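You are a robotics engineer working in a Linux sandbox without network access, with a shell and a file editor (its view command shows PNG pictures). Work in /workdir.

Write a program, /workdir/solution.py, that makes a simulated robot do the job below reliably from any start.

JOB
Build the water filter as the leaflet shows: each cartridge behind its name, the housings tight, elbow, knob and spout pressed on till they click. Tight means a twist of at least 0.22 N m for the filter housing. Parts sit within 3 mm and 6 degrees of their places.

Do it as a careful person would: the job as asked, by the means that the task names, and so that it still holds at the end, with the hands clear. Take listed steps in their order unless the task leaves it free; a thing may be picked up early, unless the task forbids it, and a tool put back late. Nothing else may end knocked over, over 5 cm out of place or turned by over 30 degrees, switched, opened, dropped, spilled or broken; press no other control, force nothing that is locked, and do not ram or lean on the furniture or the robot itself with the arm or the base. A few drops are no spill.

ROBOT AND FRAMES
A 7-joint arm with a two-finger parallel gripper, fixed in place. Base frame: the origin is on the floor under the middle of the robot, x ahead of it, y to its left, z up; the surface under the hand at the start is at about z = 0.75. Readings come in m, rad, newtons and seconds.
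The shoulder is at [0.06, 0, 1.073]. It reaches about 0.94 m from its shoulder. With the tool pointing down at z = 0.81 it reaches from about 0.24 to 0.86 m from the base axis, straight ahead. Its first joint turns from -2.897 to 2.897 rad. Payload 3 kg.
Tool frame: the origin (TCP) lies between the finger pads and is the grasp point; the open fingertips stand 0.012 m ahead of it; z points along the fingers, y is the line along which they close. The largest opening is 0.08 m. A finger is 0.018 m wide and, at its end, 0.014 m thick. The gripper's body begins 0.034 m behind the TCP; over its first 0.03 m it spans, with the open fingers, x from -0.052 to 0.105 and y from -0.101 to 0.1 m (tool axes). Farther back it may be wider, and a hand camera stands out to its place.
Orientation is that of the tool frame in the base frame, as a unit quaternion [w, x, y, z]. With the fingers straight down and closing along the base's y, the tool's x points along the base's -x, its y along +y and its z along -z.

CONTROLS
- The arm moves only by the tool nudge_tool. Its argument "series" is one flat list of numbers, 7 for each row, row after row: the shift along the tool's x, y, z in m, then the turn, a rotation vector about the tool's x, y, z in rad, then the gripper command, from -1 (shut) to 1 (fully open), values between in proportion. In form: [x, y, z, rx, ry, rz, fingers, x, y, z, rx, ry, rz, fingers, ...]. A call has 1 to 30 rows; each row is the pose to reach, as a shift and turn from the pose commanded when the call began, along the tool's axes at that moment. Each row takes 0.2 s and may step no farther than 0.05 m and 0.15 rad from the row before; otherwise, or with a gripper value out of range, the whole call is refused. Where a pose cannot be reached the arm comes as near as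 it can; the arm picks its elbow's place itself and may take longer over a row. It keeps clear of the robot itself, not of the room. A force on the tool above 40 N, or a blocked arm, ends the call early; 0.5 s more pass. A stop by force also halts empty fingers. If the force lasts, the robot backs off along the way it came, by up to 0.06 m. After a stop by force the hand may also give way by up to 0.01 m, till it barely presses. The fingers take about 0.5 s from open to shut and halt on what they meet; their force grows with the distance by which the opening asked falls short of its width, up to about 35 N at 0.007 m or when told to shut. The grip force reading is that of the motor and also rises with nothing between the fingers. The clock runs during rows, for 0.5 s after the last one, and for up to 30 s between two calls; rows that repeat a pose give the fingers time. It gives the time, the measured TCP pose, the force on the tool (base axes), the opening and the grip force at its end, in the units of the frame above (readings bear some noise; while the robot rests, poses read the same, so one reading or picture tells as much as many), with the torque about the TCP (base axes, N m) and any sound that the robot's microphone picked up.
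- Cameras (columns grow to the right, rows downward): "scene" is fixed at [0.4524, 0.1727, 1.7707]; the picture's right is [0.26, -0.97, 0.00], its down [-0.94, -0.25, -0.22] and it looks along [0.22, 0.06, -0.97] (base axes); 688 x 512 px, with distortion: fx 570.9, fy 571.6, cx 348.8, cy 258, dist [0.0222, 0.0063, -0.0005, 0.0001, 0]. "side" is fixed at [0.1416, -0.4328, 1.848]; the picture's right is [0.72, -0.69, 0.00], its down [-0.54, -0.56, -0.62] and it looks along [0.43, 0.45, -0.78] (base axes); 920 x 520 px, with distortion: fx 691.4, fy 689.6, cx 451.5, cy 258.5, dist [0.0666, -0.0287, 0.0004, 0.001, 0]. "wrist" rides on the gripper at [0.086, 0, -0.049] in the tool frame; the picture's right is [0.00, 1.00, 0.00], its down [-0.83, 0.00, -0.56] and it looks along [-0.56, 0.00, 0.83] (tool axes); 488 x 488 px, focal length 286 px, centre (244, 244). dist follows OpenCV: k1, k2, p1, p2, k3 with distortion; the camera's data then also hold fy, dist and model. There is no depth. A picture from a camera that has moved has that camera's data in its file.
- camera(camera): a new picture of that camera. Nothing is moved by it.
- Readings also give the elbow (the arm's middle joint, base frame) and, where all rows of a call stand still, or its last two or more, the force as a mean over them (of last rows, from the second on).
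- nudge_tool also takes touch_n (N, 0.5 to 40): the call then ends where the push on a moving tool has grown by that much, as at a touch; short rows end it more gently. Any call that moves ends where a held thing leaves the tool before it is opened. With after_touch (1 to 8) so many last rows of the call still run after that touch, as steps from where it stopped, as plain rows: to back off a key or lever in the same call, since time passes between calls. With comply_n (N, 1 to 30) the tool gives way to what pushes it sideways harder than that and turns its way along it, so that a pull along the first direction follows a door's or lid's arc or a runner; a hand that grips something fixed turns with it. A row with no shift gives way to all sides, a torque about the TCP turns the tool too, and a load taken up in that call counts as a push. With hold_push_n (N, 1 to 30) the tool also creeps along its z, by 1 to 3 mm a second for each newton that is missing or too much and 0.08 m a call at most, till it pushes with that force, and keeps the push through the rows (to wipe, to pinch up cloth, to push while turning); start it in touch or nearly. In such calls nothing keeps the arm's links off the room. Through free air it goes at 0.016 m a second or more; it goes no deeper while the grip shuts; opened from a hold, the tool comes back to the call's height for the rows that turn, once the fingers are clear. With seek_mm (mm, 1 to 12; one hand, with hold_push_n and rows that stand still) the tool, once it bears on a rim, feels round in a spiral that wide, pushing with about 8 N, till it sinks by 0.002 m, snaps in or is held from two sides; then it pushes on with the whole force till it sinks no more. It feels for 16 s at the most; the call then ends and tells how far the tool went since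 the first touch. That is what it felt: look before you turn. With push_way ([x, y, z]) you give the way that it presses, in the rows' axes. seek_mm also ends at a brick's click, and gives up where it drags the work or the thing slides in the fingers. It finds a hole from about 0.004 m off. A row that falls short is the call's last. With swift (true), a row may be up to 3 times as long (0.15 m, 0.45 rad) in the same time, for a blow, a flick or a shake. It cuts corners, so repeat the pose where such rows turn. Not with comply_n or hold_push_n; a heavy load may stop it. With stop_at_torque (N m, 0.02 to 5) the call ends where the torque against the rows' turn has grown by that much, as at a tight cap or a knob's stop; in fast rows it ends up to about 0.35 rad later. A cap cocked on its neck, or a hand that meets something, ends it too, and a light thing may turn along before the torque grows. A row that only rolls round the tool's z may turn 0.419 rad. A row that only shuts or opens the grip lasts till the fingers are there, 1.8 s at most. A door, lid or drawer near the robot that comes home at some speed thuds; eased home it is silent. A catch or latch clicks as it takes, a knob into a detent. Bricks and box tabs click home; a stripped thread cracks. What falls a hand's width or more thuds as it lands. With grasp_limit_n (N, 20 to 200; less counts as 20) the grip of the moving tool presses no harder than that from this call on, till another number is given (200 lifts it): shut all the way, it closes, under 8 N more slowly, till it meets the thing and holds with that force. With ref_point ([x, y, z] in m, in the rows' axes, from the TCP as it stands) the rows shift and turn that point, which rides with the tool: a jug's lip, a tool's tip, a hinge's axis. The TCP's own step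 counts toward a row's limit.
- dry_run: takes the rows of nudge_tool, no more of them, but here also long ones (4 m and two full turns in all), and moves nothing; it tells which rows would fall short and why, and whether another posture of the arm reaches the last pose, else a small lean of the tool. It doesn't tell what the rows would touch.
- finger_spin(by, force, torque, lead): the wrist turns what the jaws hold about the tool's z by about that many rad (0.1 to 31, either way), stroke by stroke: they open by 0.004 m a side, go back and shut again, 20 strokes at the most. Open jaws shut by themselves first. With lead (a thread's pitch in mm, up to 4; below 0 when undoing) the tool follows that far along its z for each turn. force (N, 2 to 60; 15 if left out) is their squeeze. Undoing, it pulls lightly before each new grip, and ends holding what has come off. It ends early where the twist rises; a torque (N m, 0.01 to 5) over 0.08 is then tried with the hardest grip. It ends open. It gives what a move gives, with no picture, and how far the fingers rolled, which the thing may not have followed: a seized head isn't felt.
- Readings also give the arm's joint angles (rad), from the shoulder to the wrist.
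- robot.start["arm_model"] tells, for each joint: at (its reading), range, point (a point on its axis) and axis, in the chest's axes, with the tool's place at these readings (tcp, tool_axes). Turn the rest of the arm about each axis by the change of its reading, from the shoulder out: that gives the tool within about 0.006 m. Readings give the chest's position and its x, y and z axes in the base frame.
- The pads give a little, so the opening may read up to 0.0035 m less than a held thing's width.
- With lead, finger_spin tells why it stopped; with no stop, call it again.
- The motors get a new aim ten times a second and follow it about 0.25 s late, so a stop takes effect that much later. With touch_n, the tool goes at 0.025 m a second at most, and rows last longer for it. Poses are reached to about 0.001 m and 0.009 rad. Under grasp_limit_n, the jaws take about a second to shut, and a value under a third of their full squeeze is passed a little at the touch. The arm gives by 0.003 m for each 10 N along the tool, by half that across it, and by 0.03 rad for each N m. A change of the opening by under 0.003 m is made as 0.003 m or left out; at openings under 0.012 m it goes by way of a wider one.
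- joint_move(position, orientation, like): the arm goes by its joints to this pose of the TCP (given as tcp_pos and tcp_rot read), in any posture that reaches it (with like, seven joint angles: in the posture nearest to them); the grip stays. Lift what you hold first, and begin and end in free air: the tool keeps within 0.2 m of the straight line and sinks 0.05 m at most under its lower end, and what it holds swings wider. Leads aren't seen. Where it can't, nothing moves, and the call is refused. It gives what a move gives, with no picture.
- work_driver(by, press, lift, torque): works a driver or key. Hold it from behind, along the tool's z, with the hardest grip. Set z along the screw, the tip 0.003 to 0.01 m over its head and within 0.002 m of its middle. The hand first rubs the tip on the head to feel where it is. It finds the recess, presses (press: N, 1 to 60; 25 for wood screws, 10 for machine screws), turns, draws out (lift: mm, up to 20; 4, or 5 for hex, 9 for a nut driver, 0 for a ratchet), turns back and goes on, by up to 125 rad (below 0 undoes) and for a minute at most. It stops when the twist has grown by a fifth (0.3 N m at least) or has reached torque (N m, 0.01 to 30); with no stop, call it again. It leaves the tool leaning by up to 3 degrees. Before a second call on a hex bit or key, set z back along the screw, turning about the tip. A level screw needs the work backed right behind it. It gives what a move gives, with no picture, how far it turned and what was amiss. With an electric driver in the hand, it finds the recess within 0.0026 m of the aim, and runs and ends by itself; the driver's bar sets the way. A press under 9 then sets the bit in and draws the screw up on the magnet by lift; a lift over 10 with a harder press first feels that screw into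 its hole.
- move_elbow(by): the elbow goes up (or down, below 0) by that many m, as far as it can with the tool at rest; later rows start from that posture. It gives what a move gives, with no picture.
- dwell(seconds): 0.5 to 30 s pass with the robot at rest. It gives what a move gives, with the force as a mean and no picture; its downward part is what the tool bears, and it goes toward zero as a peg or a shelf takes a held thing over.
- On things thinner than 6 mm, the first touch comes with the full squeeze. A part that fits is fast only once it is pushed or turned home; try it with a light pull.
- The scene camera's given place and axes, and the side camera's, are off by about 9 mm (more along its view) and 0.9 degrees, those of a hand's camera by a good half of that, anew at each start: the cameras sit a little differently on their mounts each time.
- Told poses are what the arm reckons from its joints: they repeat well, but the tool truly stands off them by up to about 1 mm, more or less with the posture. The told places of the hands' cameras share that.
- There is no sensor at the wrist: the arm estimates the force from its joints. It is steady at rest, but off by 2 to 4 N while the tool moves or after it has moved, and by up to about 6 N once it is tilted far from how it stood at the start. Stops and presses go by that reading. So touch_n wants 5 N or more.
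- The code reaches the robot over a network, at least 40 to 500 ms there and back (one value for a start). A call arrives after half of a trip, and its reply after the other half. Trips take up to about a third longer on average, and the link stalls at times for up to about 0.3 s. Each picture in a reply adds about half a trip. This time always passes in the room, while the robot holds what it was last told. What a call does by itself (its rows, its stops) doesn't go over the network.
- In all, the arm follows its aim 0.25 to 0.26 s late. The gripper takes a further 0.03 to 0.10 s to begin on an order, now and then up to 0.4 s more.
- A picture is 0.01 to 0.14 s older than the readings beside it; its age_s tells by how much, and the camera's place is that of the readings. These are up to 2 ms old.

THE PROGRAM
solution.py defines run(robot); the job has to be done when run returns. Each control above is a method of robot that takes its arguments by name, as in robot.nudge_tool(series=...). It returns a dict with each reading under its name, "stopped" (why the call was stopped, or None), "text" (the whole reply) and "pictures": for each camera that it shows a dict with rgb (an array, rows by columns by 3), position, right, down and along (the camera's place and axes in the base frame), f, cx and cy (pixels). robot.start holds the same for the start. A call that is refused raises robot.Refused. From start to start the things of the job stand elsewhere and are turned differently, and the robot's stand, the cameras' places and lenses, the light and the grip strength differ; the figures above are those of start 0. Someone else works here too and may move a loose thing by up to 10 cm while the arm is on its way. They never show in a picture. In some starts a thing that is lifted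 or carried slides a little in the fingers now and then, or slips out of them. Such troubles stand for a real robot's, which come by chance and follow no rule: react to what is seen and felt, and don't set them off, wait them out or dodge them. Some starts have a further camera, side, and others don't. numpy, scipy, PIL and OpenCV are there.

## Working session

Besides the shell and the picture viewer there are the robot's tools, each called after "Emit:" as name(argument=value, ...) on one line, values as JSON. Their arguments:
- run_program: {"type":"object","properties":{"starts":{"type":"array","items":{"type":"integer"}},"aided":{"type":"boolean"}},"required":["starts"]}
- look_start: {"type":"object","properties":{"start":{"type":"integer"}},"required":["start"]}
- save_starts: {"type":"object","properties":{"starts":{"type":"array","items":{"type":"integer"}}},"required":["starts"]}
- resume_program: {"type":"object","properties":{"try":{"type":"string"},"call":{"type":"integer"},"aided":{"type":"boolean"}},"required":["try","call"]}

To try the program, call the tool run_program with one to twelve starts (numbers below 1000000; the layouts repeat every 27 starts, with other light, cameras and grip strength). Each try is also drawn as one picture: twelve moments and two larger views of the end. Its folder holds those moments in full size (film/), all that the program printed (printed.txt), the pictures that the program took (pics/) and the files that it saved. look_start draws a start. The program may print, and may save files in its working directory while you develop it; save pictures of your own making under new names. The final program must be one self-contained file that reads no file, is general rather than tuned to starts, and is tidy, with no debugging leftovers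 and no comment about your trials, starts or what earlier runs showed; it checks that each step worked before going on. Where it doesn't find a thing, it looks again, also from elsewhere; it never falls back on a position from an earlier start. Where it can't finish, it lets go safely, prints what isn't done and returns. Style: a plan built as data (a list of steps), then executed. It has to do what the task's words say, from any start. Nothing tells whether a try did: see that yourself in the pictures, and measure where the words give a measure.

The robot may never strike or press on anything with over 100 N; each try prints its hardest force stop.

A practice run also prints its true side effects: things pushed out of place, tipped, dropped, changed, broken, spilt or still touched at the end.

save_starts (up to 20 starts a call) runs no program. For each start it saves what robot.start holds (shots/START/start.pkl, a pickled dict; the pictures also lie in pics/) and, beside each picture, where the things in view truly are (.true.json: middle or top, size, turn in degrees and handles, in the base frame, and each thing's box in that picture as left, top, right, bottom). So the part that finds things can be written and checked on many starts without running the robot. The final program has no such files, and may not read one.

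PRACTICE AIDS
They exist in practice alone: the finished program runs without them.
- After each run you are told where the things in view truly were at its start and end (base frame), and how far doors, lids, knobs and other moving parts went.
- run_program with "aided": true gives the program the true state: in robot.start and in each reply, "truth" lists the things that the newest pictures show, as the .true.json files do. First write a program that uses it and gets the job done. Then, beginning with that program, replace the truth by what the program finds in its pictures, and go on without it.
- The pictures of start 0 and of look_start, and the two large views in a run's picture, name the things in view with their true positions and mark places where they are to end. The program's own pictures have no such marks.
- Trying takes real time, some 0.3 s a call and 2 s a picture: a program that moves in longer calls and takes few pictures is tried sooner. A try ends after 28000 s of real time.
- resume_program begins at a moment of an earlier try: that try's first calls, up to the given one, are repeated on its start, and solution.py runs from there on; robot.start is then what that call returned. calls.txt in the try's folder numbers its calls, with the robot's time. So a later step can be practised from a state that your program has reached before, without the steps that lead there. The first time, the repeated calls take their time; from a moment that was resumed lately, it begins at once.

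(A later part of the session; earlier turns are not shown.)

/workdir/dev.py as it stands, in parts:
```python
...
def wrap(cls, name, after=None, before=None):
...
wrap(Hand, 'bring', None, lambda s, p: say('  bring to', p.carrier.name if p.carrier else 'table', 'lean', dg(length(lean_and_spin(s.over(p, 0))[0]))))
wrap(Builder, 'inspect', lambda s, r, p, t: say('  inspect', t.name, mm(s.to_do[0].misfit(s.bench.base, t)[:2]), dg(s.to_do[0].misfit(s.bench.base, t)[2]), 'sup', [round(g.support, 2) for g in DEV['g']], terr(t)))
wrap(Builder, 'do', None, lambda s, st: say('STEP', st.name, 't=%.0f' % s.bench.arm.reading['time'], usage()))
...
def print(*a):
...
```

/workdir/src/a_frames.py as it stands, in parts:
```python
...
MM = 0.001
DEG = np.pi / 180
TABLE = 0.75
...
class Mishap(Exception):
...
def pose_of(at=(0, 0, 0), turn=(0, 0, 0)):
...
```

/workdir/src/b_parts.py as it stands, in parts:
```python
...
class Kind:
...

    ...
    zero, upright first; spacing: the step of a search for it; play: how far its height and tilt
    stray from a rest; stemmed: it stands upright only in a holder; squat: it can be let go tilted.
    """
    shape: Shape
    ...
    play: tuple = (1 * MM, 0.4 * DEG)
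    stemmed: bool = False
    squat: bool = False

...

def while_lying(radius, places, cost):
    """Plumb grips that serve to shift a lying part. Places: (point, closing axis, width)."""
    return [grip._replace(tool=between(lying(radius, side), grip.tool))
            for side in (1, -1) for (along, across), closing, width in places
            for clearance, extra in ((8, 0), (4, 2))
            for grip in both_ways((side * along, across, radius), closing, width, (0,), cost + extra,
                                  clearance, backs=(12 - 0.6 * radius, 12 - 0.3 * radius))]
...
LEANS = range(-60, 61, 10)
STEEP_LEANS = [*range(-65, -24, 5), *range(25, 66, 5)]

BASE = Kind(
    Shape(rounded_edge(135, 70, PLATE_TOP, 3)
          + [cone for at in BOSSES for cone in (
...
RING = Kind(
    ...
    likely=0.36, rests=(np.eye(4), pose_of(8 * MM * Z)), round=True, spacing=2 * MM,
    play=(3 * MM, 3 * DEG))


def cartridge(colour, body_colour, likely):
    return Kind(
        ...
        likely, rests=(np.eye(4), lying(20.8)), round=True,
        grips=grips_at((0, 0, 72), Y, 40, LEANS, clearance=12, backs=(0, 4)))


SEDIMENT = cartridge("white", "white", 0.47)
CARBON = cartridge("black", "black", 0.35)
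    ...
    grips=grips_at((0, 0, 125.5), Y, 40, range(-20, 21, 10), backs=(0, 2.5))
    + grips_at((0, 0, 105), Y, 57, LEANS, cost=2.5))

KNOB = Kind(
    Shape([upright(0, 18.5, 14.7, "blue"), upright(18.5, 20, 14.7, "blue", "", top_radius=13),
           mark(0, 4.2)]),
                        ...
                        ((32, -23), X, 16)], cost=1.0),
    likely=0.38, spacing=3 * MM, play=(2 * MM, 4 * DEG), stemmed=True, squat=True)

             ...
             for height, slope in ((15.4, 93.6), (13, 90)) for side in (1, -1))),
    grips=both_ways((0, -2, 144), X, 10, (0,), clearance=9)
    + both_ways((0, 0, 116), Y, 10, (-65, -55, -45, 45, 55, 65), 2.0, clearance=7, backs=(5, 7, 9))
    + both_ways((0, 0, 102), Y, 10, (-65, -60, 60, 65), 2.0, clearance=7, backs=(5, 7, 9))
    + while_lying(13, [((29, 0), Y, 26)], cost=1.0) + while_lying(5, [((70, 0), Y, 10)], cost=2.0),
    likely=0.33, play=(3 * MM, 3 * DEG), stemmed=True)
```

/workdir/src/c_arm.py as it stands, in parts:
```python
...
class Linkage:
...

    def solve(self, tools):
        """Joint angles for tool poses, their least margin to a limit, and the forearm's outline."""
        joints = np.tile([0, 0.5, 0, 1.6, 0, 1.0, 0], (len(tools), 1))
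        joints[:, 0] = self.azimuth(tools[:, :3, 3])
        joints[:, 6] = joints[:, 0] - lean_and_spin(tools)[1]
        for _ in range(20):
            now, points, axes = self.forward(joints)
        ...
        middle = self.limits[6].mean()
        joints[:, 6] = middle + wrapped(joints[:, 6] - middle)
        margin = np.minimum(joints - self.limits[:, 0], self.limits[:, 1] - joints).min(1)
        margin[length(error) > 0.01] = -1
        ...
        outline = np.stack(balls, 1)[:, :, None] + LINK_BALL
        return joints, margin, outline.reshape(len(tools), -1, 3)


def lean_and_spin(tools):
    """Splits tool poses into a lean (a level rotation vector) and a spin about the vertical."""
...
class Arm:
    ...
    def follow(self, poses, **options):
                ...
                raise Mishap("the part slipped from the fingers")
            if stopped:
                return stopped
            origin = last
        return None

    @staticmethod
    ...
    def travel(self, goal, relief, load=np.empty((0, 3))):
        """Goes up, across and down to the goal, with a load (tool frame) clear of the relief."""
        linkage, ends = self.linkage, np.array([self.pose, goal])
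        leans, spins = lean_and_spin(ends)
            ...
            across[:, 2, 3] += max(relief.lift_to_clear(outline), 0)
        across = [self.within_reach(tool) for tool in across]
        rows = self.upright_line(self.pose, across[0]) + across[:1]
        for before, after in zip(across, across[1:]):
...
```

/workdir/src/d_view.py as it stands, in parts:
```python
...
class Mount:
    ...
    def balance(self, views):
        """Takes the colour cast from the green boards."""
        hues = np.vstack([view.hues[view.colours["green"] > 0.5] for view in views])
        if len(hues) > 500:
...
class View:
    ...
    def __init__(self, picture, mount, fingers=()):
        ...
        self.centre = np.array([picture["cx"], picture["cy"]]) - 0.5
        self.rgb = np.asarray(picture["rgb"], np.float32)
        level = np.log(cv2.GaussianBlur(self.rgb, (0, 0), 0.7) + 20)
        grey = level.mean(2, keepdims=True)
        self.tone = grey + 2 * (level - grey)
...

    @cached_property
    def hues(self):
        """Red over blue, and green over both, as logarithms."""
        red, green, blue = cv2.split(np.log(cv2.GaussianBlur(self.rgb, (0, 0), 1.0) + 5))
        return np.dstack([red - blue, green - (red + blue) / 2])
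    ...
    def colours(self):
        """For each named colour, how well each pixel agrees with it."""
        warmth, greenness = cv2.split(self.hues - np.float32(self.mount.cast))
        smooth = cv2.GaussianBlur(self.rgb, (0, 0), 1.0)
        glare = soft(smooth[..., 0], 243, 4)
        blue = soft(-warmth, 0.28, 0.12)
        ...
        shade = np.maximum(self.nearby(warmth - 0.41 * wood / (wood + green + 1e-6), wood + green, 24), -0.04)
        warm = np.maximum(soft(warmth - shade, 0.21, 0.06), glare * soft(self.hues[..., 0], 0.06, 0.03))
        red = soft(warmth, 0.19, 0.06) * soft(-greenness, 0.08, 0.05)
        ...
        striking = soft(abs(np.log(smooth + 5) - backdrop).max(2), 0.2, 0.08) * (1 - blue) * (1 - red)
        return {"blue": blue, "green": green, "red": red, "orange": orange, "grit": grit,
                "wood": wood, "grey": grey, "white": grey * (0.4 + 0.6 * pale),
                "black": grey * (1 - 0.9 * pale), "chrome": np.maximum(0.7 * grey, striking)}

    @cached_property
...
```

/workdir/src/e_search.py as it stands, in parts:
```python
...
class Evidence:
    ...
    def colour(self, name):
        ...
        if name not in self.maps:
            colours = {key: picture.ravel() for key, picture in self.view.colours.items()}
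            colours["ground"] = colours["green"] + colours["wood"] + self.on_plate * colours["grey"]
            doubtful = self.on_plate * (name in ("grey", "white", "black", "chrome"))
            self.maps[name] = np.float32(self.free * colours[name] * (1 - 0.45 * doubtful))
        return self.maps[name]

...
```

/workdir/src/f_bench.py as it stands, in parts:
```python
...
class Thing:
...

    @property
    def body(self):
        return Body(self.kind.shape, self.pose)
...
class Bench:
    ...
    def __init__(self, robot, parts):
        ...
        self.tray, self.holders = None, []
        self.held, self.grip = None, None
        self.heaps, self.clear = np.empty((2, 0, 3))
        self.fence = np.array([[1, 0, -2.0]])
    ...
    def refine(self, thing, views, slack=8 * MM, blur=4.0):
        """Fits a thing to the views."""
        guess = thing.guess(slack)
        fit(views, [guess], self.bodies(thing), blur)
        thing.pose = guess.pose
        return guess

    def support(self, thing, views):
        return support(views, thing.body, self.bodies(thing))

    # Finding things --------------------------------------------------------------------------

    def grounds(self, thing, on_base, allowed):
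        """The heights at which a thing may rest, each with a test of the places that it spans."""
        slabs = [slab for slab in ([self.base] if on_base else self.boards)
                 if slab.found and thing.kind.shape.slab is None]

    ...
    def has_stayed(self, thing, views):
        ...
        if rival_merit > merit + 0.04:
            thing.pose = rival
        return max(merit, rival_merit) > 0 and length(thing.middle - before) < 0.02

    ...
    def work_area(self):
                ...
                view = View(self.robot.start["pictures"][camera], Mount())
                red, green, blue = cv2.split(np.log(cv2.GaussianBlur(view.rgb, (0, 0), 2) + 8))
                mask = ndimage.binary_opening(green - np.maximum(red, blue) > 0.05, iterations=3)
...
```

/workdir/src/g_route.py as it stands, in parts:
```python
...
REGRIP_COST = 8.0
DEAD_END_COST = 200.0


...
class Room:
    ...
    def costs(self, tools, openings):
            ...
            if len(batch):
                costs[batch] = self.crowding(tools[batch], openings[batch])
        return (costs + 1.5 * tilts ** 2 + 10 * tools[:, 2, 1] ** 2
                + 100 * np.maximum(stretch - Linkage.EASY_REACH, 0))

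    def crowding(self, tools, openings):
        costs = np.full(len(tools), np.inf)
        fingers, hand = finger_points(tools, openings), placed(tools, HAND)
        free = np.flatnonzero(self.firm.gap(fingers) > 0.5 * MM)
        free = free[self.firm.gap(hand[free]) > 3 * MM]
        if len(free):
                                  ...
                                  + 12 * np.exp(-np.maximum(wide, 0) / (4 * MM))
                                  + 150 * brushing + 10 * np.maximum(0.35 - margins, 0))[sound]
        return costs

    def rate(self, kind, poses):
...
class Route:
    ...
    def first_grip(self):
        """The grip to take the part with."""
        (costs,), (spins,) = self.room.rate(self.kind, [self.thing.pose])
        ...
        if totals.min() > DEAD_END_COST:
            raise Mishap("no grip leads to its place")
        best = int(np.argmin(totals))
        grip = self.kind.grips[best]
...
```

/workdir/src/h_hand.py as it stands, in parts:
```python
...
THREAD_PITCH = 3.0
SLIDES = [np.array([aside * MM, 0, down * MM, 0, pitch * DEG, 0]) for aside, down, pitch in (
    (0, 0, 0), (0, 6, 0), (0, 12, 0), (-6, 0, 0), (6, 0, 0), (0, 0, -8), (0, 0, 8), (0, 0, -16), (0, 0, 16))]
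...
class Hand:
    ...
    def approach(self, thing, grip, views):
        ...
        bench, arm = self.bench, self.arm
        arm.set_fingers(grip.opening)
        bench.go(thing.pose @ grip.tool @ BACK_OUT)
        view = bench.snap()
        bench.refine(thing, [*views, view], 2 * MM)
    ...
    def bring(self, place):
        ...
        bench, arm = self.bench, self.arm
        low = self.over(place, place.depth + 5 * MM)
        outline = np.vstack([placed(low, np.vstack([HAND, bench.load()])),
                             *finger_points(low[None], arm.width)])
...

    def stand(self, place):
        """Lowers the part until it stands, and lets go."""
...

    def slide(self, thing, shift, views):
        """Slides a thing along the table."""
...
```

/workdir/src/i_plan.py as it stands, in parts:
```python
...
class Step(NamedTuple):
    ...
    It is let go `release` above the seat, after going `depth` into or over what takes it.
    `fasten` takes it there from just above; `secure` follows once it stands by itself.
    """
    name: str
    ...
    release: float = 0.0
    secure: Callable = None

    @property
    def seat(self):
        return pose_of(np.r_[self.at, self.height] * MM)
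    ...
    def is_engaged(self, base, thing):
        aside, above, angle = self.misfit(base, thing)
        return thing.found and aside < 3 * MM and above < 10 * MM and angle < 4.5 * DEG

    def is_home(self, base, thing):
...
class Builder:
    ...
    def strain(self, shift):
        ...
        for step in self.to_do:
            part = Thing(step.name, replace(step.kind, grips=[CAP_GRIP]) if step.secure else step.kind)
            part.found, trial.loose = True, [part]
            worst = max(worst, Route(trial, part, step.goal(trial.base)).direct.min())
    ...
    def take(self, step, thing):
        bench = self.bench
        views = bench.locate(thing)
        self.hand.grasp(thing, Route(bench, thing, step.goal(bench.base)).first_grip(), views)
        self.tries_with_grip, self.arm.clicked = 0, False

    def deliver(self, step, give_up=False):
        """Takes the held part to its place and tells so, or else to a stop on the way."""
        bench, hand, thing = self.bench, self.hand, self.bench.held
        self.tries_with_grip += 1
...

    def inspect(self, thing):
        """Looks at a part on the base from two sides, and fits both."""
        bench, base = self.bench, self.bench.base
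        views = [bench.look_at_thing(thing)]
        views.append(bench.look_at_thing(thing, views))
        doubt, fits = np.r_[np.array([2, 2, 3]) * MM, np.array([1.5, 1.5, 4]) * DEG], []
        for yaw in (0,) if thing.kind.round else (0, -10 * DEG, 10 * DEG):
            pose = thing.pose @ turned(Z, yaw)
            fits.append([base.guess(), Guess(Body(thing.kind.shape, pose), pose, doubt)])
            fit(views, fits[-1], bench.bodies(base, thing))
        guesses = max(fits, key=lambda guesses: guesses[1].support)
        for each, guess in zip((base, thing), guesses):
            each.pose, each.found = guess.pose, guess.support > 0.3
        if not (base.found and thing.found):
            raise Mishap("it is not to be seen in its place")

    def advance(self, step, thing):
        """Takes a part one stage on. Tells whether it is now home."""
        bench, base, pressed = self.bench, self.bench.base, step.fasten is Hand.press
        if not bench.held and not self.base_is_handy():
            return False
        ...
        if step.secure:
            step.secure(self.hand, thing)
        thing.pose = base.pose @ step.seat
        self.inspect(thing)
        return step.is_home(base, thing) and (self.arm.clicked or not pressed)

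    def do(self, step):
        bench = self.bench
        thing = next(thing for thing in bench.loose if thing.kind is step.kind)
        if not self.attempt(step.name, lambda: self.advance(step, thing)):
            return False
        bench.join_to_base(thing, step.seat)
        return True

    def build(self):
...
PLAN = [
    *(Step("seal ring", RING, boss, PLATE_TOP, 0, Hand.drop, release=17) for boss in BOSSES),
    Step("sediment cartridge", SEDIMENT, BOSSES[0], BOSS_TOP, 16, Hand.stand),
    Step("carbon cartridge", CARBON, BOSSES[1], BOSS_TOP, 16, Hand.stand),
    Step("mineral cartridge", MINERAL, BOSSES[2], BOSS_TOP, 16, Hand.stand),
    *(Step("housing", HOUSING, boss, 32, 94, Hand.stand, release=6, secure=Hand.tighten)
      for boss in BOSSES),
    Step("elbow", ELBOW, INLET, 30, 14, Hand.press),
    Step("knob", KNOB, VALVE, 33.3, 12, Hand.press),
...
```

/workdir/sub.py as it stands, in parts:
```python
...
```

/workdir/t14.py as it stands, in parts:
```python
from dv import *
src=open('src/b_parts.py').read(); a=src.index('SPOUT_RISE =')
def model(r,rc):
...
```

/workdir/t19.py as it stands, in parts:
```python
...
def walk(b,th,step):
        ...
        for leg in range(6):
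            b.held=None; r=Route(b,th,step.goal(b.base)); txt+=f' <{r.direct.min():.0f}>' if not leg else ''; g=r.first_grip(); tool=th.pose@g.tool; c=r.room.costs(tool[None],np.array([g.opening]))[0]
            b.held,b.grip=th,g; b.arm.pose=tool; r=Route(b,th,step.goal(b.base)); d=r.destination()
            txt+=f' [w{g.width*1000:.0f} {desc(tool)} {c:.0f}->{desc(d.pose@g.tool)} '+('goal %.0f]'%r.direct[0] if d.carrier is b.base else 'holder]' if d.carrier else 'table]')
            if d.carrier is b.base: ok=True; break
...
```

View /workdir/viz/m.png

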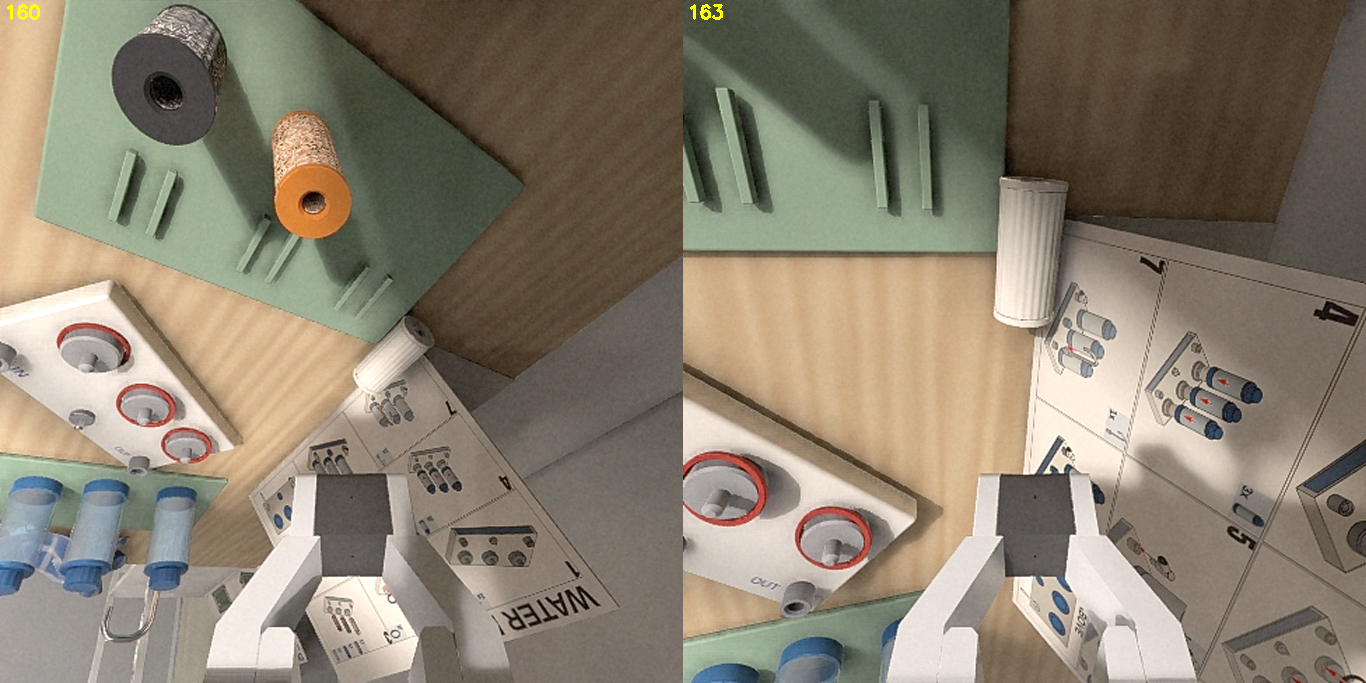

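```bash
cd /workdir; export OMP_NUM_THREADS=1; cp -r src src_017; grep -B5 "slipped" runs/015_start1/trace.txt runs/016_start10/trace.txt | cut -c1-170; python - <<'E'
from sub import *
# ---- arm: seeded IK, joint-space travel, falling short
sub('c_arm.py',
('''    def solve(self, tools):
        """Joint angles for tool poses, their least margin to a limit, and the forearm's outline."""
        joints = np.tile([0, 0.5, 0, 1.6, 0, 1.0, 0], (len(tools), 1))
        joints[:, 0] = self.azimuth(tools[:, :3, 3])
        joints[:, 6] = joints[:, 0] - lean_and_spin(tools)[1]
''','''    def solve(self, tools, near=None):
        """Joint angles for tool poses, their least margin to a limit, and the forearm's outline."""
        joints = np.tile([0, 0.5, 0, 1.6, 0, 1.0, 0], (len(tools), 1))
        joints[:, 0] = self.azimuth(tools[:, :3, 3])
        joints[:, 6] = joints[:, 0] - lean_and_spin(tools)[1]
        if near is not None:
            joints[:] = near
'''),
('''        joints[:, 6] = middle + wrapped(joints[:, 6] - middle)
''','''        joints[:, 6] = middle + wrapped(joints[:, 6] - middle)
'''),
('''def lean_and_spin(tools):''','''    def course(self, first, last, joints):
        """Poses round the shoulder from one to another, turned as the joints turn evenly."""
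        shares = np.linspace(0, 1, 80)[:, None]
        ends = np.vstack([self.solve(first[None], joints)[0], self.solve(last[None])[0]])
        tools = self.forward(ends[0] + shares * (ends[1] - ends[0]))[0]
        misses = [turn_of(between(tools[k], end)) for k, end in ((0, first), (-1, last))]
        tools[:, :3, :3] @= Rotation.from_rotvec((1 - shares) * misses[0] + shares * misses[1]).as_matrix()
        places = np.array([first[:3, 3], last[:3, 3]])
        ends = np.c_[self.azimuth(places), self.radius(places), places[:, 2]]
        azimuths, radii, heights = (ends[0] + shares * (ends[1] - ends[0])).T
        tools[:, :3, 3] = np.c_[self.shoulder[0] + radii * np.cos(azimuths),
                                self.shoulder[1] + radii * np.sin(azimuths), heights]
        steps = between(tools[:-1], tools[1:])
        strides = np.maximum(length(steps[:, :3, 3]) / 0.04, length(turn_of(steps)) / 0.09)
        return some(tools, int(strides.sum()) + 2)


def lean_and_spin(tools):'''),
('''        return joints, margin, outline.reshape(len(tools), -1, 3)


    def course''','''        return joints, margin, outline.reshape(len(tools), -1, 3)

    def course'''),
('''            if stopped:
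                return stopped
            origin = last
''','''            if stopped or "out of reach" in self.reading["text"]:
                return stopped or "out of reach"
            origin = last
'''))
cut('c_arm.py','''        linkage, ends = self.linkage, np.array([self.pose, goal])''','''        across = [self.within_reach(tool) for tool in across]
        rows =''','''        ends, level = (self.pose, goal), max(self.pose[2, 3], goal[2, 3])
        for _ in range(3):
            first, last = (self.within_reach(shifted(end, (level - end[2, 3]) * Z)) for end in ends)
            across = self.linkage.course(first, last, self.reading["joint angles"])
            across = np.array([self.within_reach(tool) for tool in across])
            outline = np.concatenate([placed(across, np.vstack([HAND, load])),
                                      finger_points(across, max(self.width, self.opening)),
                                      self.linkage.solve(across)[2]], 1)
            lift = max(relief.lift_to_clear(outline), 0)
            across[:, 2, 3] += lift
            level += lift
            if lift < 5 * MM:
                break
''')
# ---- memory
sub('d_view.py',
('''        self.rgb = np.asarray(picture["rgb"], np.float32)
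        level = np.log(cv2.GaussianBlur(self.rgb, (0, 0), 0.7) + 20)
''','''        self.rgb = np.asarray(picture["rgb"], np.uint8)
        level = np.log(self.blurred(0.7) + 20)
'''),
('''    @property
    def open(self):''','''    def blurred(self, width):
        return cv2.GaussianBlur(np.float32(self.rgb), (0, 0), width)

    @property
    def open(self):'''),
('''    @cached_property
    def hues(self):''','''    def hues(self):'''),
('cv2.split(np.log(cv2.GaussianBlur(self.rgb, (0, 0), 1.0) + 5))','cv2.split(np.log(self.blurred(1.0) + 5))'),
('view.hues[view.colours["green"] > 0.5]','view.hues()[view.colours["green"] > 0.5]'),
('''        warmth, greenness = cv2.split(self.hues - np.float32(self.mount.cast))
        smooth = cv2.GaussianBlur(self.rgb, (0, 0), 1.0)
''','''        hues, smooth = self.hues(), self.blurred(1.0)
        warmth, greenness = cv2.split(hues - np.float32(self.mount.cast))
'''),
('soft(self.hues[..., 0], 0.06, 0.03)','soft(hues[..., 0], 0.06, 0.03)'),
('''        return {"blue": blue, "green": green, "red": red, "orange": orange, "grit": grit,
                "wood": wood, "grey": grey, "white": grey * (0.4 + 0.6 * pale),
                "black": grey * (1 - 0.9 * pale), "chrome": np.maximum(0.7 * grey, striking)}
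''','''        colours = {"blue": blue, "green": green, "red": red, "orange": orange, "grit": grit,
                   "wood": wood, "grey": grey, "white": grey * (0.4 + 0.6 * pale),
                   "black": grey * (1 - 0.9 * pale), "chrome": np.maximum(0.7 * grey, striking)}
        return {name: np.float16(colour) for name, colour in colours.items()}
'''))
sub('e_search.py',
('''            colours = {key: picture.ravel() for key, picture in self.view.colours.items()}
            colours["ground"] = colours["green"] + colours["wood"] + self.on_plate * colours["grey"]
            doubtful = self.on_plate * (name in ("grey", "white", "black", "chrome"))
            self.maps[name] = np.float32(self.free * colours[name] * (1 - 0.45 * doubtful))
''','''            parts = {"green": 1, "wood": 1, "grey": self.on_plate} if name == "ground" else {name: 1}
            colour = sum(np.float32(self.view.colours[part]).ravel() * weight
                         for part, weight in parts.items())
            doubtful = self.on_plate * np.float32(name in ("grey", "white", "black", "chrome"))
            self.maps[name] = self.free * colour * (1 - 0.45 * doubtful)
'''))
sub('f_bench.py',
('np.log(cv2.GaussianBlur(view.rgb, (0, 0), 2) + 8)','np.log(view.blurred(2) + 8)'),
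('''        self.held, self.grip = None, None
''','''        self.held, self.grip, self.tried = None, None, []
'''),
('''        """Fits a thing to the views."""
        guess = thing.guess(slack)
        fit(views, [guess], self.bodies(thing), blur)
        thing.pose = guess.pose
        return guess
''','''        """Fits a thing to the views."""
        guess = thing.guess(slack)
        fit(views, [guess], self.bodies(thing), blur)
        self.rest(thing, guess.pose)
        return guess

    def rest(self, thing, pose):
        """Gives a thing a pose, raised by as much as a part would stick in the table or a board."""
        points = placed(pose, thing.kind.shape.skin)
        floor = np.full(len(points), TABLE)
        for board in self.things(self.base, *self.loose):
            floor[board.spans(points, -4 * MM)] = TABLE + board.kind.shape.slab[2]
        sunk = np.clip((floor - points[:, 2]).max(), 0, 4 * MM)
        thing.pose = shifted(pose, sunk * Z) if thing in self.loose else pose
'''),
('''            thing.pose = rival
''','''            self.rest(thing, rival)
'''))
# ---- routes
sub('g_route.py',
('''                costs[batch] = self.crowding(tools[batch], openings[batch])
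''','''                costs[batch] = self.crowding(tools[batch], openings[batch])
        for tried in self.bench.tried:
            change = (tools - tried)[:, :3] / [0.4, 0.4, 0.4, 0.02]
            costs += REPEAT_COST * np.exp(-(change ** 2).sum((1, 2)))
'''),
('DEAD_END_COST = 200.0\n','REPEAT_COST = 5.0\nDEAD_END_COST = 200.0\n'),
('''        free = np.flatnonzero(self.firm.gap(fingers) > 0.5 * MM)
''','''        scraping = np.maximum(0.5 * MM - self.firm.gap(fingers), 0)
        free = np.flatnonzero(scraping < 2 * MM)
'''),
('''                                  + 150 * brushing + 10 * np.maximum(0.35 - margins, 0))[sound]
        return costs
''','''                                  + 150 * brushing + 10 * np.maximum(0.35 - margins, 0))[sound]
        return costs + 8 * scraping / MM
'''),
('''        """The grip to take the part with."""''','''        """The grip to take the part with, if there is one."""'''),
('''            raise Mishap("no grip leads to its place")
''','''            return None
'''))
E
python -c "
import numpy; print(numpy.__version__)
a=numpy.zeros((3,4,4)); a[:,:3,:3]@=numpy.zeros((3,3,3))"
```

```text
runs/015_start1/trace.txt-[448]   support spout 0.59 err[1.3, -0.5, -2.3] z0.756 t4 y-90.0
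runs/015_start1/trace.txt-[453]   grasped w=9.3 bias [-0.4, -2.0, -0.2] [-0.6, -0.0, 0.6] 0.73
runs/015_start1/trace.txt-[455]   hold [-0.5, 0.4, -0.0] [-0.1, 1.3, -0.3] sup 0.74 err[0.3, 0.1, -2.3] z0.781 t4 y-90.0
runs/015_start1/trace.txt-[455]   bring to base lean 1.2
runs/015_start1/trace.txt-[456]     nudge_tool {} z=0.9599 F [1.1, -0.6, -0.2] w 0.0 stopped in row 10: the held thing left the tool; the commanded pose is now the measur
runs/015_start1/trace.txt:[456] !! spout: the part slipped from the fingers
--
runs/015_start1/trace.txt-[496]   hold sup 0.70 err[2.4, 0.9, -1.1] z0.795 t1 y-119.0
runs/015_start1/trace.txt-[496]   support board 0.89 err[0.1, 0.2, -8.7] z0.75 t0 y-89.0
runs/015_start1/trace.txt-[499]   hold sup 0.71 err[2.4, 1.4, -0.5] z0.779 t1 y-120.0
runs/015_start1/trace.txt-[499]   support board 0.86 err[0.1, 0.2, -8.7] z0.75 t0 y-89.0
runs/015_start1/trace.txt-[501]     nudge_tool {'touch_n': 8.0} z=0.8981 F [-0.3, 0.7, 1.7] w 0.0 stopped in row 1: the held thing left the tool; the commanded pose is no
runs/015_start1/trace.txt:[501] !! spout: the part slipped from the fingers
--
runs/016_start10/trace.txt-[184]   support spout 0.76 err[1.3, 0.1, -1.2] z0.756 t4 y-91.0
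runs/016_start10/trace.txt-[189]   grasped w=9.5 bias [0.4, -0.8, -0.9] [-0.1, -0.1, 0.5] 0.82
runs/016_start10/trace.txt-[191]   hold [-0.2, -0.3, 1.0] [-0.1, -0.1, -0.1] sup 0.81 err[0.7, 0.1, -1.7] z0.782 t4 y-91.0
runs/016_start10/trace.txt-[191]   bring to base lean 0.3
runs/016_start10/trace.txt-[192]     nudge_tool {} z=1.0103 F [1.2, 0.7, -0.8] w 0.0 stopped in row 4: the held thing left the tool; the commanded pose is now the measure
runs/016_start10/trace.txt:[192] !! spout: the part slipped from the fingers
2.3.5
```

```bash
cd /workdir; export OMP_NUM_THREADS=1; python - <<'E'
from sub import *
sub('b_parts.py',
('''    stray from a rest; stemmed: it stands upright only in a holder; squat: it can be let go tilted.
''','''    stray from a rest; faults: how it may sit amiss on its seat; stemmed: it stands upright only
    in a holder; squat: it can be let go tilted.
'''),
('''    stemmed: bool = False
''','''    faults: tuple = ()
    stemmed: bool = False
'''),
('''def while_lying(radius, places, cost):
    """Plumb grips that serve to shift a lying part. Places: (point, closing axis, width)."""
''','''def while_lying(radius, places, cost, leans=(0,)):
    """Grips from above that serve to shift a lying part. Places: (point, closing axis, width)."""
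'''),
('closing, width, (0,), cost + extra,','closing, width, leans, cost + extra,'),
('''STEEP_LEANS = [*range(-65, -24, 5), *range(25, 66, 5)]
''','''STEEP_LEANS = [*range(-65, -24, 5), *range(25, 66, 5)]
SIDE_LEANS = [*range(-135, -74, 15), *range(75, 136, 15)]
TWISTED = tuple(turned(Z, angle * DEG) for angle in (-10, 10))
'''),
('''    play=(3 * MM, 3 * DEG))


def cartridge''','''    play=(3 * MM, 3 * DEG), faults=tuple(pose_of(6.7 * MM * Z, 14 * DEG * axis) for axis in circle(Z, 10)))
SEAL_PRESS, = grips_at((0, 0, 15), Y, 50, (0,), clearance=12)


def cartridge'''),
('''        grips=grips_at((0, 0, 72), Y, 40, LEANS, clearance=12, backs=(0, 4)))
''','''        grips=grips_at((0, 0, 72), Y, 40, LEANS, clearance=12, backs=(0, 4))
        + [grip for height in (20, 45, 70) for clearance, back in ((10, 0), (4, 6))
           for grip in grips_at((0, 0, height), Y, 40, SIDE_LEANS, 1.0, clearance, (back,))])
'''),
('''    + grips_at((0, 0, 105), Y, 57, LEANS, cost=2.5))
''','''    + grips_at((0, 0, 105), Y, 57, LEANS, cost=2.5)
    + [grip for height in (35, 65, 90) for clearance, back in ((10, 0), (4, 6))
       for grip in grips_at((0, 0, height), Y, 56.5, SIDE_LEANS, 2.5, clearance, (back,))])
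'''),
('''    likely=0.38, spacing=3 * MM, play=(2 * MM, 4 * DEG), stemmed=True, squat=True)''','''    likely=0.38, spacing=3 * MM, play=(2 * MM, 4 * DEG), faults=TWISTED, stemmed=True, squat=True)'''),
('''    grips=both_ways((0, -2, 144), X, 10, (0,), clearance=9)
    + both_ways((0, 0, 116), Y, 10, (-65, -55, -45, 45, 55, 65), 2.0, clearance=7, backs=(5, 7, 9))
    + both_ways((0, 0, 102), Y, 10, (-65, -60, 60, 65), 2.0, clearance=7, backs=(5, 7, 9))
    + while_lying(13, [((29, 0), Y, 26)], cost=1.0) + while_lying(5, [((70, 0), Y, 10)], cost=2.0),
    likely=0.33, play=(3 * MM, 3 * DEG), stemmed=True)''',
'''    grips=grips_at((0, -2, 144), X, 10, (0,), clearance=9)
    + grips_at((0, -2, 144), -X, 10, (0,), cost=3.0, clearance=9)
    + both_ways((0, 0, 116), Y, 10, (-65, -55, -45, 45, 55, 65), 2.0, clearance=7, backs=(7, 9, 10.5))
    + both_ways((0, 0, 102), Y, 10, (-65, -60, 60, 65), 2.0, clearance=7, backs=(7, 9, 10.5))
    + while_lying(13, [((29, 0), Y, 26)], 1.0, (-20, 0, 20))
    + while_lying(5, [((along, 0), Y, 10) for along in (65, 95, 120)], 2.0, (-20, 0, 20)),
    likely=0.33, play=(3 * MM, 3 * DEG), faults=TWISTED, stemmed=True)'''))

sub('h_hand.py',
('''SLIDES = [''','''PROBES = [*(4 * MM * circle(Z, 6)), *(7.5 * MM * circle(Z, 10))]
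SLIDES = ['''),
('''        arm.set_fingers(grip.opening)
        bench.go(thing.pose @ grip.tool @ BACK_OUT)
''','''        bench.tried.append(thing.pose @ grip.tool)
        arm.set_fingers(grip.opening)
        bench.go(thing.pose @ grip.tool @ BACK_OUT)
'''),
('''        low = self.over(place, place.depth + 5 * MM)
''','''        bench.tried.append(self.over(place, 0))
        low = self.over(place, place.depth + 5 * MM)
'''))
cut('h_hand.py','    def stand(self, place):','    def slide(self','''    def lower(self, place):
        """Lowers the part until it bears on something. Tells whether it went in."""
        arm = self.arm
        arm.feel(shifted(arm.pose, -(self.height_over(place) + 4 * MM) * Z), 6)
        if self.height_over(place) > 4 * MM and not arm.clicked:
            arm.push_down(8, 3 * MM)
        return self.height_over(place) < 6.5 * MM or arm.clicked

    def insert(self, place):
        """Lowers the part into a place; if it lands on the rim, it is tried a little aside."""
        if self.lower(place):
            return
        for aside in PROBES:
            self.rise(4 * MM)
            self.arm.move_freely(shifted(self.over(place, place.depth + 4 * MM), aside))
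            self.arm.feel(shifted(self.arm.pose, -8 * MM * Z), 6)
            if self.height_over(place) < place.depth - 2.5 * MM and self.lower(place):
                return
        raise Mishap("it did not find its way in")

    def stand(self, place):
        """Lowers the part until it stands, and lets go."""
        if place.depth:
            self.insert(place)
        elif self.arm.feel(self.over(place, -4 * MM)) > 10 * MM:
            raise Mishap("it came to rest too high")
        self.let_go()

    def cover(self, place):
        """Lowers a housing over its cartridge onto the thread, and lets go."""
        arm = self.arm
        if arm.feel(self.over(place, 12 * MM)) > 3 * MM:
            raise Mishap("it caught on its way down")
        self.aim(place)
        arm.move(self.over(place, 11 * MM))
        arm.feel(self.over(place, -4 * MM))
        if self.height_over(place) > 6 * MM:
            arm.push_down(8, 5 * MM)
        if self.height_over(place) > 6 * MM:
            raise Mishap("it came to rest too high")
        self.let_go()

    def press(self, place):
        """Pushes the part in, harder each time, until it clicks, and lets go."""
        self.insert(place)
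        for force, seek in ((16, 0), (24, 0), (30, 3 * MM), (30, 0)):
            if not self.arm.clicked:
                self.arm.push_down(force, seek)
        self.let_go()

    def straddle(self, tools, costs, opening):
        """Takes the open fingers down to the cheapest of some tool poses, and returns it."""
        if not np.isfinite(costs).any():
            raise Mishap("its seat is out of reach")
        tool = tools[np.argmin(costs)]
        self.bench.tried.append(tool)
        self.arm.set_fingers(opening)
        self.bench.go(tool @ BACK_OUT)
        if self.arm.feel(tool) > 2.5 * MM:
            raise Mishap("the fingers met something on their way down")
        return tool

    def pat_down(self, thing, seat):
        """Centres a ring on its boss and presses it down on both sides, for it may hang askew."""
        bench, arm = self.bench, self.arm
        slope = thing.pose[:3, 2] - Z
        across = unit(slope) if length(slope) > 6 * DEG else arm.pose[:3, 1]
        tools = seat @ SPINS @ SEAL_PRESS.tool
        costs = Room(bench, thing, bench.base).costs(tools, np.full(len(tools), SEAL_PRESS.opening))
        costs -= 20 * (tools[:, :3, 1] @ across) ** 2 + tools[:, :3, 1] @ arm.pose[:3, 1]
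        tool = self.straddle(tools, costs, SEAL_PRESS.opening)
        arm.set_fingers(SEAL_PRESS.width + 10 * MM)
        arm.move_freely(shifted(tool, 18 * MM * Z), 0.006)
        arm.set_fingers(SEAL_PRESS.width)
        arm.feel(tool)
        self.back_out(SEAL_PRESS.width + 4 * MM)

    def tighten(self, thing, seat):
        """Screws a standing housing down until the twist is reached."""
        bench, arm = self.bench, self.arm
        tools = shifted(seat, (thing.pose - seat)[2, 3] * Z) @ SPINS @ CAP_GRIP.tool
        costs = Room(bench, thing).costs(tools, np.full(len(tools), CAP_GRIP.opening))
        self.straddle(tools, costs, CAP_GRIP.opening)
        for _ in range(3):
            stopped = arm.note(bench.robot.finger_spin(by=16, force=30, torque=TIGHTENING_TORQUE,
                                                       lead=THREAD_PITCH))
            if stopped:
                break
        self.back_out(CAP_GRIP.opening)
        if "rose to the torque" not in (stopped or ""):
            raise Mishap(f"it did not come tight ({stopped})")

''')
sub('i_plan.py',
('''    `fasten` takes it there from just above; `secure` follows once it stands by itself.
''','''    `fasten` takes it there from just above. `secure` follows, with `secure_grip`, once it is on
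    its seat to within `leeway` (mm and degrees).
'''),
('''    secure: Callable = None
''','''    secure: Callable = None
    secure_grip: Grip = None
    leeway: tuple = (3, 4.5)
'''),
('''        return thing.found and aside < 3 * MM and above < 10 * MM and angle < 4.5 * DEG
''','''        return (thing.found and aside < self.leeway[0] * MM and above < 12 * MM
                and angle < self.leeway[1] * DEG)
'''),
('''            part = Thing(step.name, replace(step.kind, grips=[CAP_GRIP]) if step.secure else step.kind)
''','''            part = Thing(step.name, replace(step.kind, grips=[step.secure_grip]) if step.secure else step.kind)
'''),
('''        views = bench.locate(thing)
        self.hand.grasp(thing, Route(bench, thing, step.goal(bench.base)).first_grip(), views)
''','''        views = bench.locate(thing)
        grip = Route(bench, thing, step.goal(bench.base)).first_grip()
        if grip is None:
            bench.loose.sort(key=lambda each: each is thing)
            raise Mishap("no grip leads to its place")
        self.hand.grasp(thing, grip, views)
'''),
('''        doubt, fits = np.r_[np.array([2, 2, 3]) * MM, np.array([1.5, 1.5, 4]) * DEG], []
        for yaw in (0,) if thing.kind.round else (0, -10 * DEG, 10 * DEG):
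            pose = thing.pose @ turned(Z, yaw)
            fits.append([base.guess(), Guess(Body(thing.kind.shape, pose), pose, doubt)])
            fit(views, fits[-1], bench.bodies(base, thing))
        guesses = max(fits, key=lambda guesses: guesses[1].support)
        for each, guess in zip((base, thing), guesses):
            each.pose, each.found = guess.pose, guess.support > 0.3
''','''        base.found = bench.refine(base, views).support > 0.3
        doubt = np.r_[np.array([2, 2, 3]) * MM, np.array([1.5, 1.5, 4]) * DEG]
        poses = base.pose @ seat @ np.array([np.eye(4), *thing.kind.faults])
        guesses = [Guess(Body(thing.kind.shape, pose), pose, doubt) for pose in poses]
        for guess in guesses:
            fit(views, [guess], bench.bodies(thing))
        best = max(guesses, key=lambda guess: guess.support + 0.02 * (guess is guesses[0]))
        thing.pose, thing.found = best.pose, best.support > 0.3
'''),
('''    def inspect(self, thing):
        """Looks at a part on the base from two sides, and fits both."""
        bench, base = self.bench, self.bench.base
''','''    def inspect(self, thing, seat):
        """Looks at a part on its seat from two sides, to see how it sits."""
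        bench, base = self.bench, self.bench.base
        thing.pose = base.pose @ seat
'''),
('''    def advance(self, step, thing):
        """Takes a part one stage on. Tells whether it is now home."""
        bench, base, pressed = self.bench, self.bench.base, step.fasten is Hand.press
''','''    def advance(self, step):
        """Takes a step's part one stage on. Tells whether it is now home."""
        bench, base, pressed = self.bench, self.bench.base, step.fasten is Hand.press
        thing = next(thing for thing in bench.loose if thing.kind is step.kind)
'''),
('''            step.secure(self.hand, thing)
        thing.pose = base.pose @ step.seat
        self.inspect(thing)
        return step.is_home(base, thing) and (self.arm.clicked or not pressed)

    def do(self, step):
        bench = self.bench
        thing = next(thing for thing in bench.loose if thing.kind is step.kind)
        if not self.attempt(step.name, lambda: self.advance(step, thing)):
            return False
        bench.join_to_base(thing, step.seat)
        return True
''','''            step.secure(self.hand, thing, base.pose @ step.seat)
        self.inspect(thing, step.seat)
        if not step.is_home(base, thing) or pressed and not self.arm.clicked:
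            return False
        bench.join_to_base(thing, step.seat)
        return True

    def do(self, step):
        self.bench.tried.clear()
        return self.attempt(step.name, lambda: self.advance(step))
'''),
('''    *(Step("seal ring", RING, boss, PLATE_TOP, 0, Hand.drop, release=17) for boss in BOSSES),
''','''    *(Step("seal ring", RING, boss, PLATE_TOP, 0, Hand.drop, release=17,
           secure=Hand.pat_down, secure_grip=SEAL_PRESS, leeway=(8, 25)) for boss in BOSSES),
'''),
('''    *(Step("housing", HOUSING, boss, 32, 94, Hand.stand, release=6, secure=Hand.tighten)
      for boss in BOSSES),
''','''    *(Step("housing", HOUSING, boss, 32, 94, Hand.cover, release=6,
           secure=Hand.tighten, secure_grip=CAP_GRIP) for boss in BOSSES),
'''))
sub('/workdir/dev.py',("wrap(Builder, 'inspect', lambda s, r, p, t:","wrap(Builder, 'inspect', lambda s, r, p, t, seat:"))
sub('/workdir/t19.py',("g=r.first_grip(); tool","g=r.first_grip()\n            if g is None: raise Mishap('no grip')\n            tool"))
E
python - <<'E'
from dv import *
for k,n in ((RING,'ring'),(SEDIMENT,'cart'),(HOUSING,'h'),(KNOB,'k'),(ELBOW,'e'),(SPOUT,'s')): print(n,len(k.grips))
for g in SPOUT.grips[:2]: print(placed(np.linalg.inv(g.tool),np.array([[0,-.06,.14]])),g.cost)
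E
python t19.py 017_start32:475 017_start32:504 017_start34:449
```

```text
ring 16
cart 86
h 83
k 93
e 248
s 254
[[-0.058 -0.     0.004]] 0.0
[[ 0.058 -0.     0.004]] 3.0
017_start32 heaps 12735 clear 3168
   spout r 0.80  <3> [w26 l17 0->l16 table] [w10 l34 1->l60 holder] [w10 l1 0->l0 goal 3] 16s
017_start32 heaps 12735 clear 3168
   spout r 0.43  <3> [w10 l34 1->l60 holder] [w10 l1 0->l0 goal 3] 8s
017_start34 heaps 13194 clear 3285
   spout r 0.80  <0> [w10 l39 11->l54 holder] [w10 l1 0->l0 goal 0] 8s
```

```bash
cd /workdir; export OMP_NUM_THREADS=1; cat > t26.py <<'E'
from dv import *
def P(r): return pose_of(r['tcp_pos'],Rotation.from_quat(np.roll(r['tcp_rot'],-1)).as_rotvec())
rng=np.random.default_rng(0)
for run in ('017_start37','017_start23','016_start14','016_start20'):
    log=pickle.load(open(f'runs/{run}/log.pkl','rb'))
    class R: start=log[0][2]
    arm=Arm(R); L=arm.linkage
    rs=[log[c-1][2] for c in range(2,len(log)) if log[c][0]=='camera' and 'tcp_pos' in log[c-1][2]]
    pairs=[(a,b) for a,b in zip(rs,rs[1:]) if length(P(a)[:3,3]-P(b)[:3,3])>.06]
    rel=Relief(np.array([[.5,0,.75]]),.88); bad=0; N=[]; t0=time.time()
    if run=='017_start37':
        g=P(log[542][2]); o=P(log[544][2]); r=np.reshape(log[545][1]['series'],(-1,7))[-1]; g=o@pose_of(r[:3],r[3:6]); g[2,3]=.9
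        gr=dict(tcp_pos=g[:3,3],tcp_rot=np.roll(Rotation.from_matrix(g[:3,:3]).as_quat(),1))
        pairs=[(log[542][2],gr),(log[546][2],gr)]+pairs
    for k,(a,b) in enumerate(pairs):
        arm.note(a); rows=[]; arm.follow=lambda poses,**o: rows.extend(poses); arm.settle=lambda g:None
        arm.travel(P(b),rel); T=np.array([arm.pose]+rows); st=between(T[:-1],T[1:])
        j=np.array(a['joint angles']); J=[]; M=[]
        for t in T:
            jj,m,_=L.solve(t[None],j); j=jj[0]; J.append(j); M.append(m[0])
        jump=abs(np.diff(J,axis=0)).max(); lean=np.degrees(length(lean_and_spin(T)[0])); N.append(len(rows))
        if jump>.45 or min(M)<.03 or length(st[:,:3,3]).max()>.049 or length(turn_of(st)).max()>.14 or lean.max()>max(lean[0],lean[-1])+15 or (k<2 and run=='017_start37'):
            bad+=1; print(run,k,'rows',len(rows),'jump %.2f margin %.2f'%(jump,min(M)),'lean %.0f %.0f %.0f'%(lean[0],lean.max(),lean[-1]),np.round(J[0],1),np.round(J[-1],1))
    print(run,len(pairs),'bad',bad,'rows',np.mean(N),'%.2fs'%((time.time()-t0)/len(pairs)))
E
python t26.py
```

```text
017_start37 0 rows 64 jump 0.21 margin 0.12 lean 29 64 64 [-0.1  0.2  0.4  2.7 -1.8  0.5 -0.6] [-1.   0.3  0.4  2.3  2.3  0.6 -2.8]
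017_start37 1 rows 89 jump 0.97 margin -1.00 lean 57 64 64 [ 1.2 -0.6 -1.7  2.3 -2.8  0.1 -3.7] [ 0.7 -2.7 -1.7  2.5 -2.4  1.2 -0.2]
017_start37 88 bad 2 rows 29.443181818181817 0.29s
017_start23 36 rows 28 jump 0.15 margin 0.64 lean 6 25 0 [-1.6 -0.6  2.2  1.6  0.4  1.2 -0.5] [-1.7 -0.9  2.2  1.7  0.8  1.  -0.8]
017_start23 37 rows 41 jump 0.20 margin 0.46 lean 0 26 0 [-1.8 -0.8  2.4  1.7  0.7  0.9 -0.7] [-2.3 -0.6  2.4  1.9  0.5  0.8 -3. ]
017_start23 40 rows 25 jump 0.17 margin -0.11 lean 27 27 10 [-1.8 -0.2  2.1  2.2 -0.4  0.7 -3.2] [-2.  -1.   2.1  1.2  1.   1.3 -3.5]
017_start23 41 rows 55 jump 0.15 margin 0.17 lean 10 48 9 [-2.2 -0.8  2.5  1.3  0.6  1.2 -3.3] [-2.2 -1.   2.5  1.2  0.7  1.1 -1.6]
017_start23 42 rows 43 jump 0.21 margin 0.34 lean 9 44 10 [-2.1 -1.1  2.3  1.2  1.   1.2 -1.7] [-2.5 -1.   2.3  1.3  0.8  1.3 -2.8]
017_start23 43 rows 38 jump 0.13 margin 0.26 lean 10 33 3 [-2.5 -1.   2.3  1.3  0.8  1.3 -2.8] [-2.4 -0.6  2.3  1.5  0.5  1.2 -3.3]
017_start23 45 rows 34 jump 0.12 margin -0.03 lean 3 22 1 [-2.3 -0.7  1.8  1.8  0.7  1.2 -2.2] [-2.3 -1.   1.8  1.8  1.   1.2 -3.7]
017_start23 47 rows 17 jump 0.32 margin -1.00 lean 0 11 0 [-1.6 -0.6  1.5  2.2  0.7  1.1 -1.8] [-1.7 -1.3  1.5  2.2  1.3  1.4 -2.1]
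017_start23 49 rows 30 jump 0.55 margin -1.00 lean 10 17 14 [-1.8 -0.7  1.7  1.8  0.7  1.5  0.7] [-1.8  0.2  1.7  2.4 -0.3  0.6  0.1]
017_start23 88 bad 9 rows 28.681818181818183 0.24s
016_start14 81 bad 0 rows 30.02469135802469 0.31s
016_start20 21 rows 20 jump 0.47 margin 0.26 lean 14 14 3 [-2.4 -0.   1.9  2.4 -0.2  0.9  1.8] [-2.4 -1.   1.9  2.5  1.4  1.  -0. ]
016_start20 23 rows 29 jump 0.31 margin -1.00 lean 6 14 14 [-2.5  0.3  1.8  2.5 -0.3  0.9  1.6] [-2.4  1.7  1.8  2.8 -1.7  1.8  0.9]
016_start20 24 rows 68 jump 6.22 margin -0.26 lean 14 34 25 [-2.7  0.8  2.   2.8 -1.2  0.9  0.8] [-2.5 -1.1  2.   2.2  0.8  1.2  2. ]
016_start20 25 rows 100 jump 0.42 margin -1.00 lean 26 65 65 [-1.8  1.3  1.3  2.1 -1.3  1.6 -2.9] [-1.9  1.6  1.3  2.   2.5 -0.3 -0.9]
016_start20 26 rows 92 jump 6.20 margin -1.13 lean 67 67 6 [-1.9  1.5  1.1  2.5 -0.1 -0.4  1.5] [-1.   1.   1.1  1.3 -3.9 -1.4 -0.9]
016_start20 29 rows 54 jump 0.12 margin -0.11 lean 20 20 20 [-1.6  1.2  1.3  2.  -1.   1.2 -1.6] [-0.3  1.3  1.3  1.2 -1.5  1.6  2.2]
016_start20 30 rows 19 jump 0.09 margin 0.00 lean 21 21 3 [-0.   1.   0.5  1.2 -0.9  1.2  2.1] [-0.1  0.8  0.5  1.2 -0.3  1.2  1.9]
016_start20 33 rows 40 jump 0.14 margin -0.06 lean 20 20 20 [-1.3  1.   1.   1.9 -0.7  0.7 -1. ] [-0.5  0.8  1.   1.8 -1.2  1.1  2.1]
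016_start20 41 rows 21 jump 0.10 margin 0.01 lean 20 20 14 [-0.1  0.7  0.4  1.9 -0.9  0.8  2.1] [-0.2  0.2  0.4  2.2  0.1  0.6  1.6]
016_start20 64 rows 24 jump 6.16 margin -1.00 lean 3 32 32 [-0.9 -0.2  1.2  2.1  0.2  1.  -3. ] [-1.  -2.1  1.2  2.7  1.7  1.7  1.5]
016_start20 89 rows 34 jump 0.17 margin -1.00 lean 3 14 14 [-1.5  0.3  1.9  2.2 -0.4  1.1 -2.6] [-1.4  1.1  1.9  2.4 -1.3  1.5  0.2]
016_start20 92 rows 36 jump 0.43 margin -1.00 lean 6 14 13 [-1.5 -0.1  1.8  2.   0.1  1.2 -1.9] [-1.1  1.1  1.8  2.2 -1.4  1.6  1.5]
016_start20 97 rows 36 jump 0.13 margin -1.00 lean 5 13 13 [-1.7 -0.1  2.   2.  -0.   1.2 -1.8] [-1.3  1.2  2.   2.4 -1.2  1.4  1.1]
016_start20 103 bad 13 rows 28.660194174757283 0.30s
```

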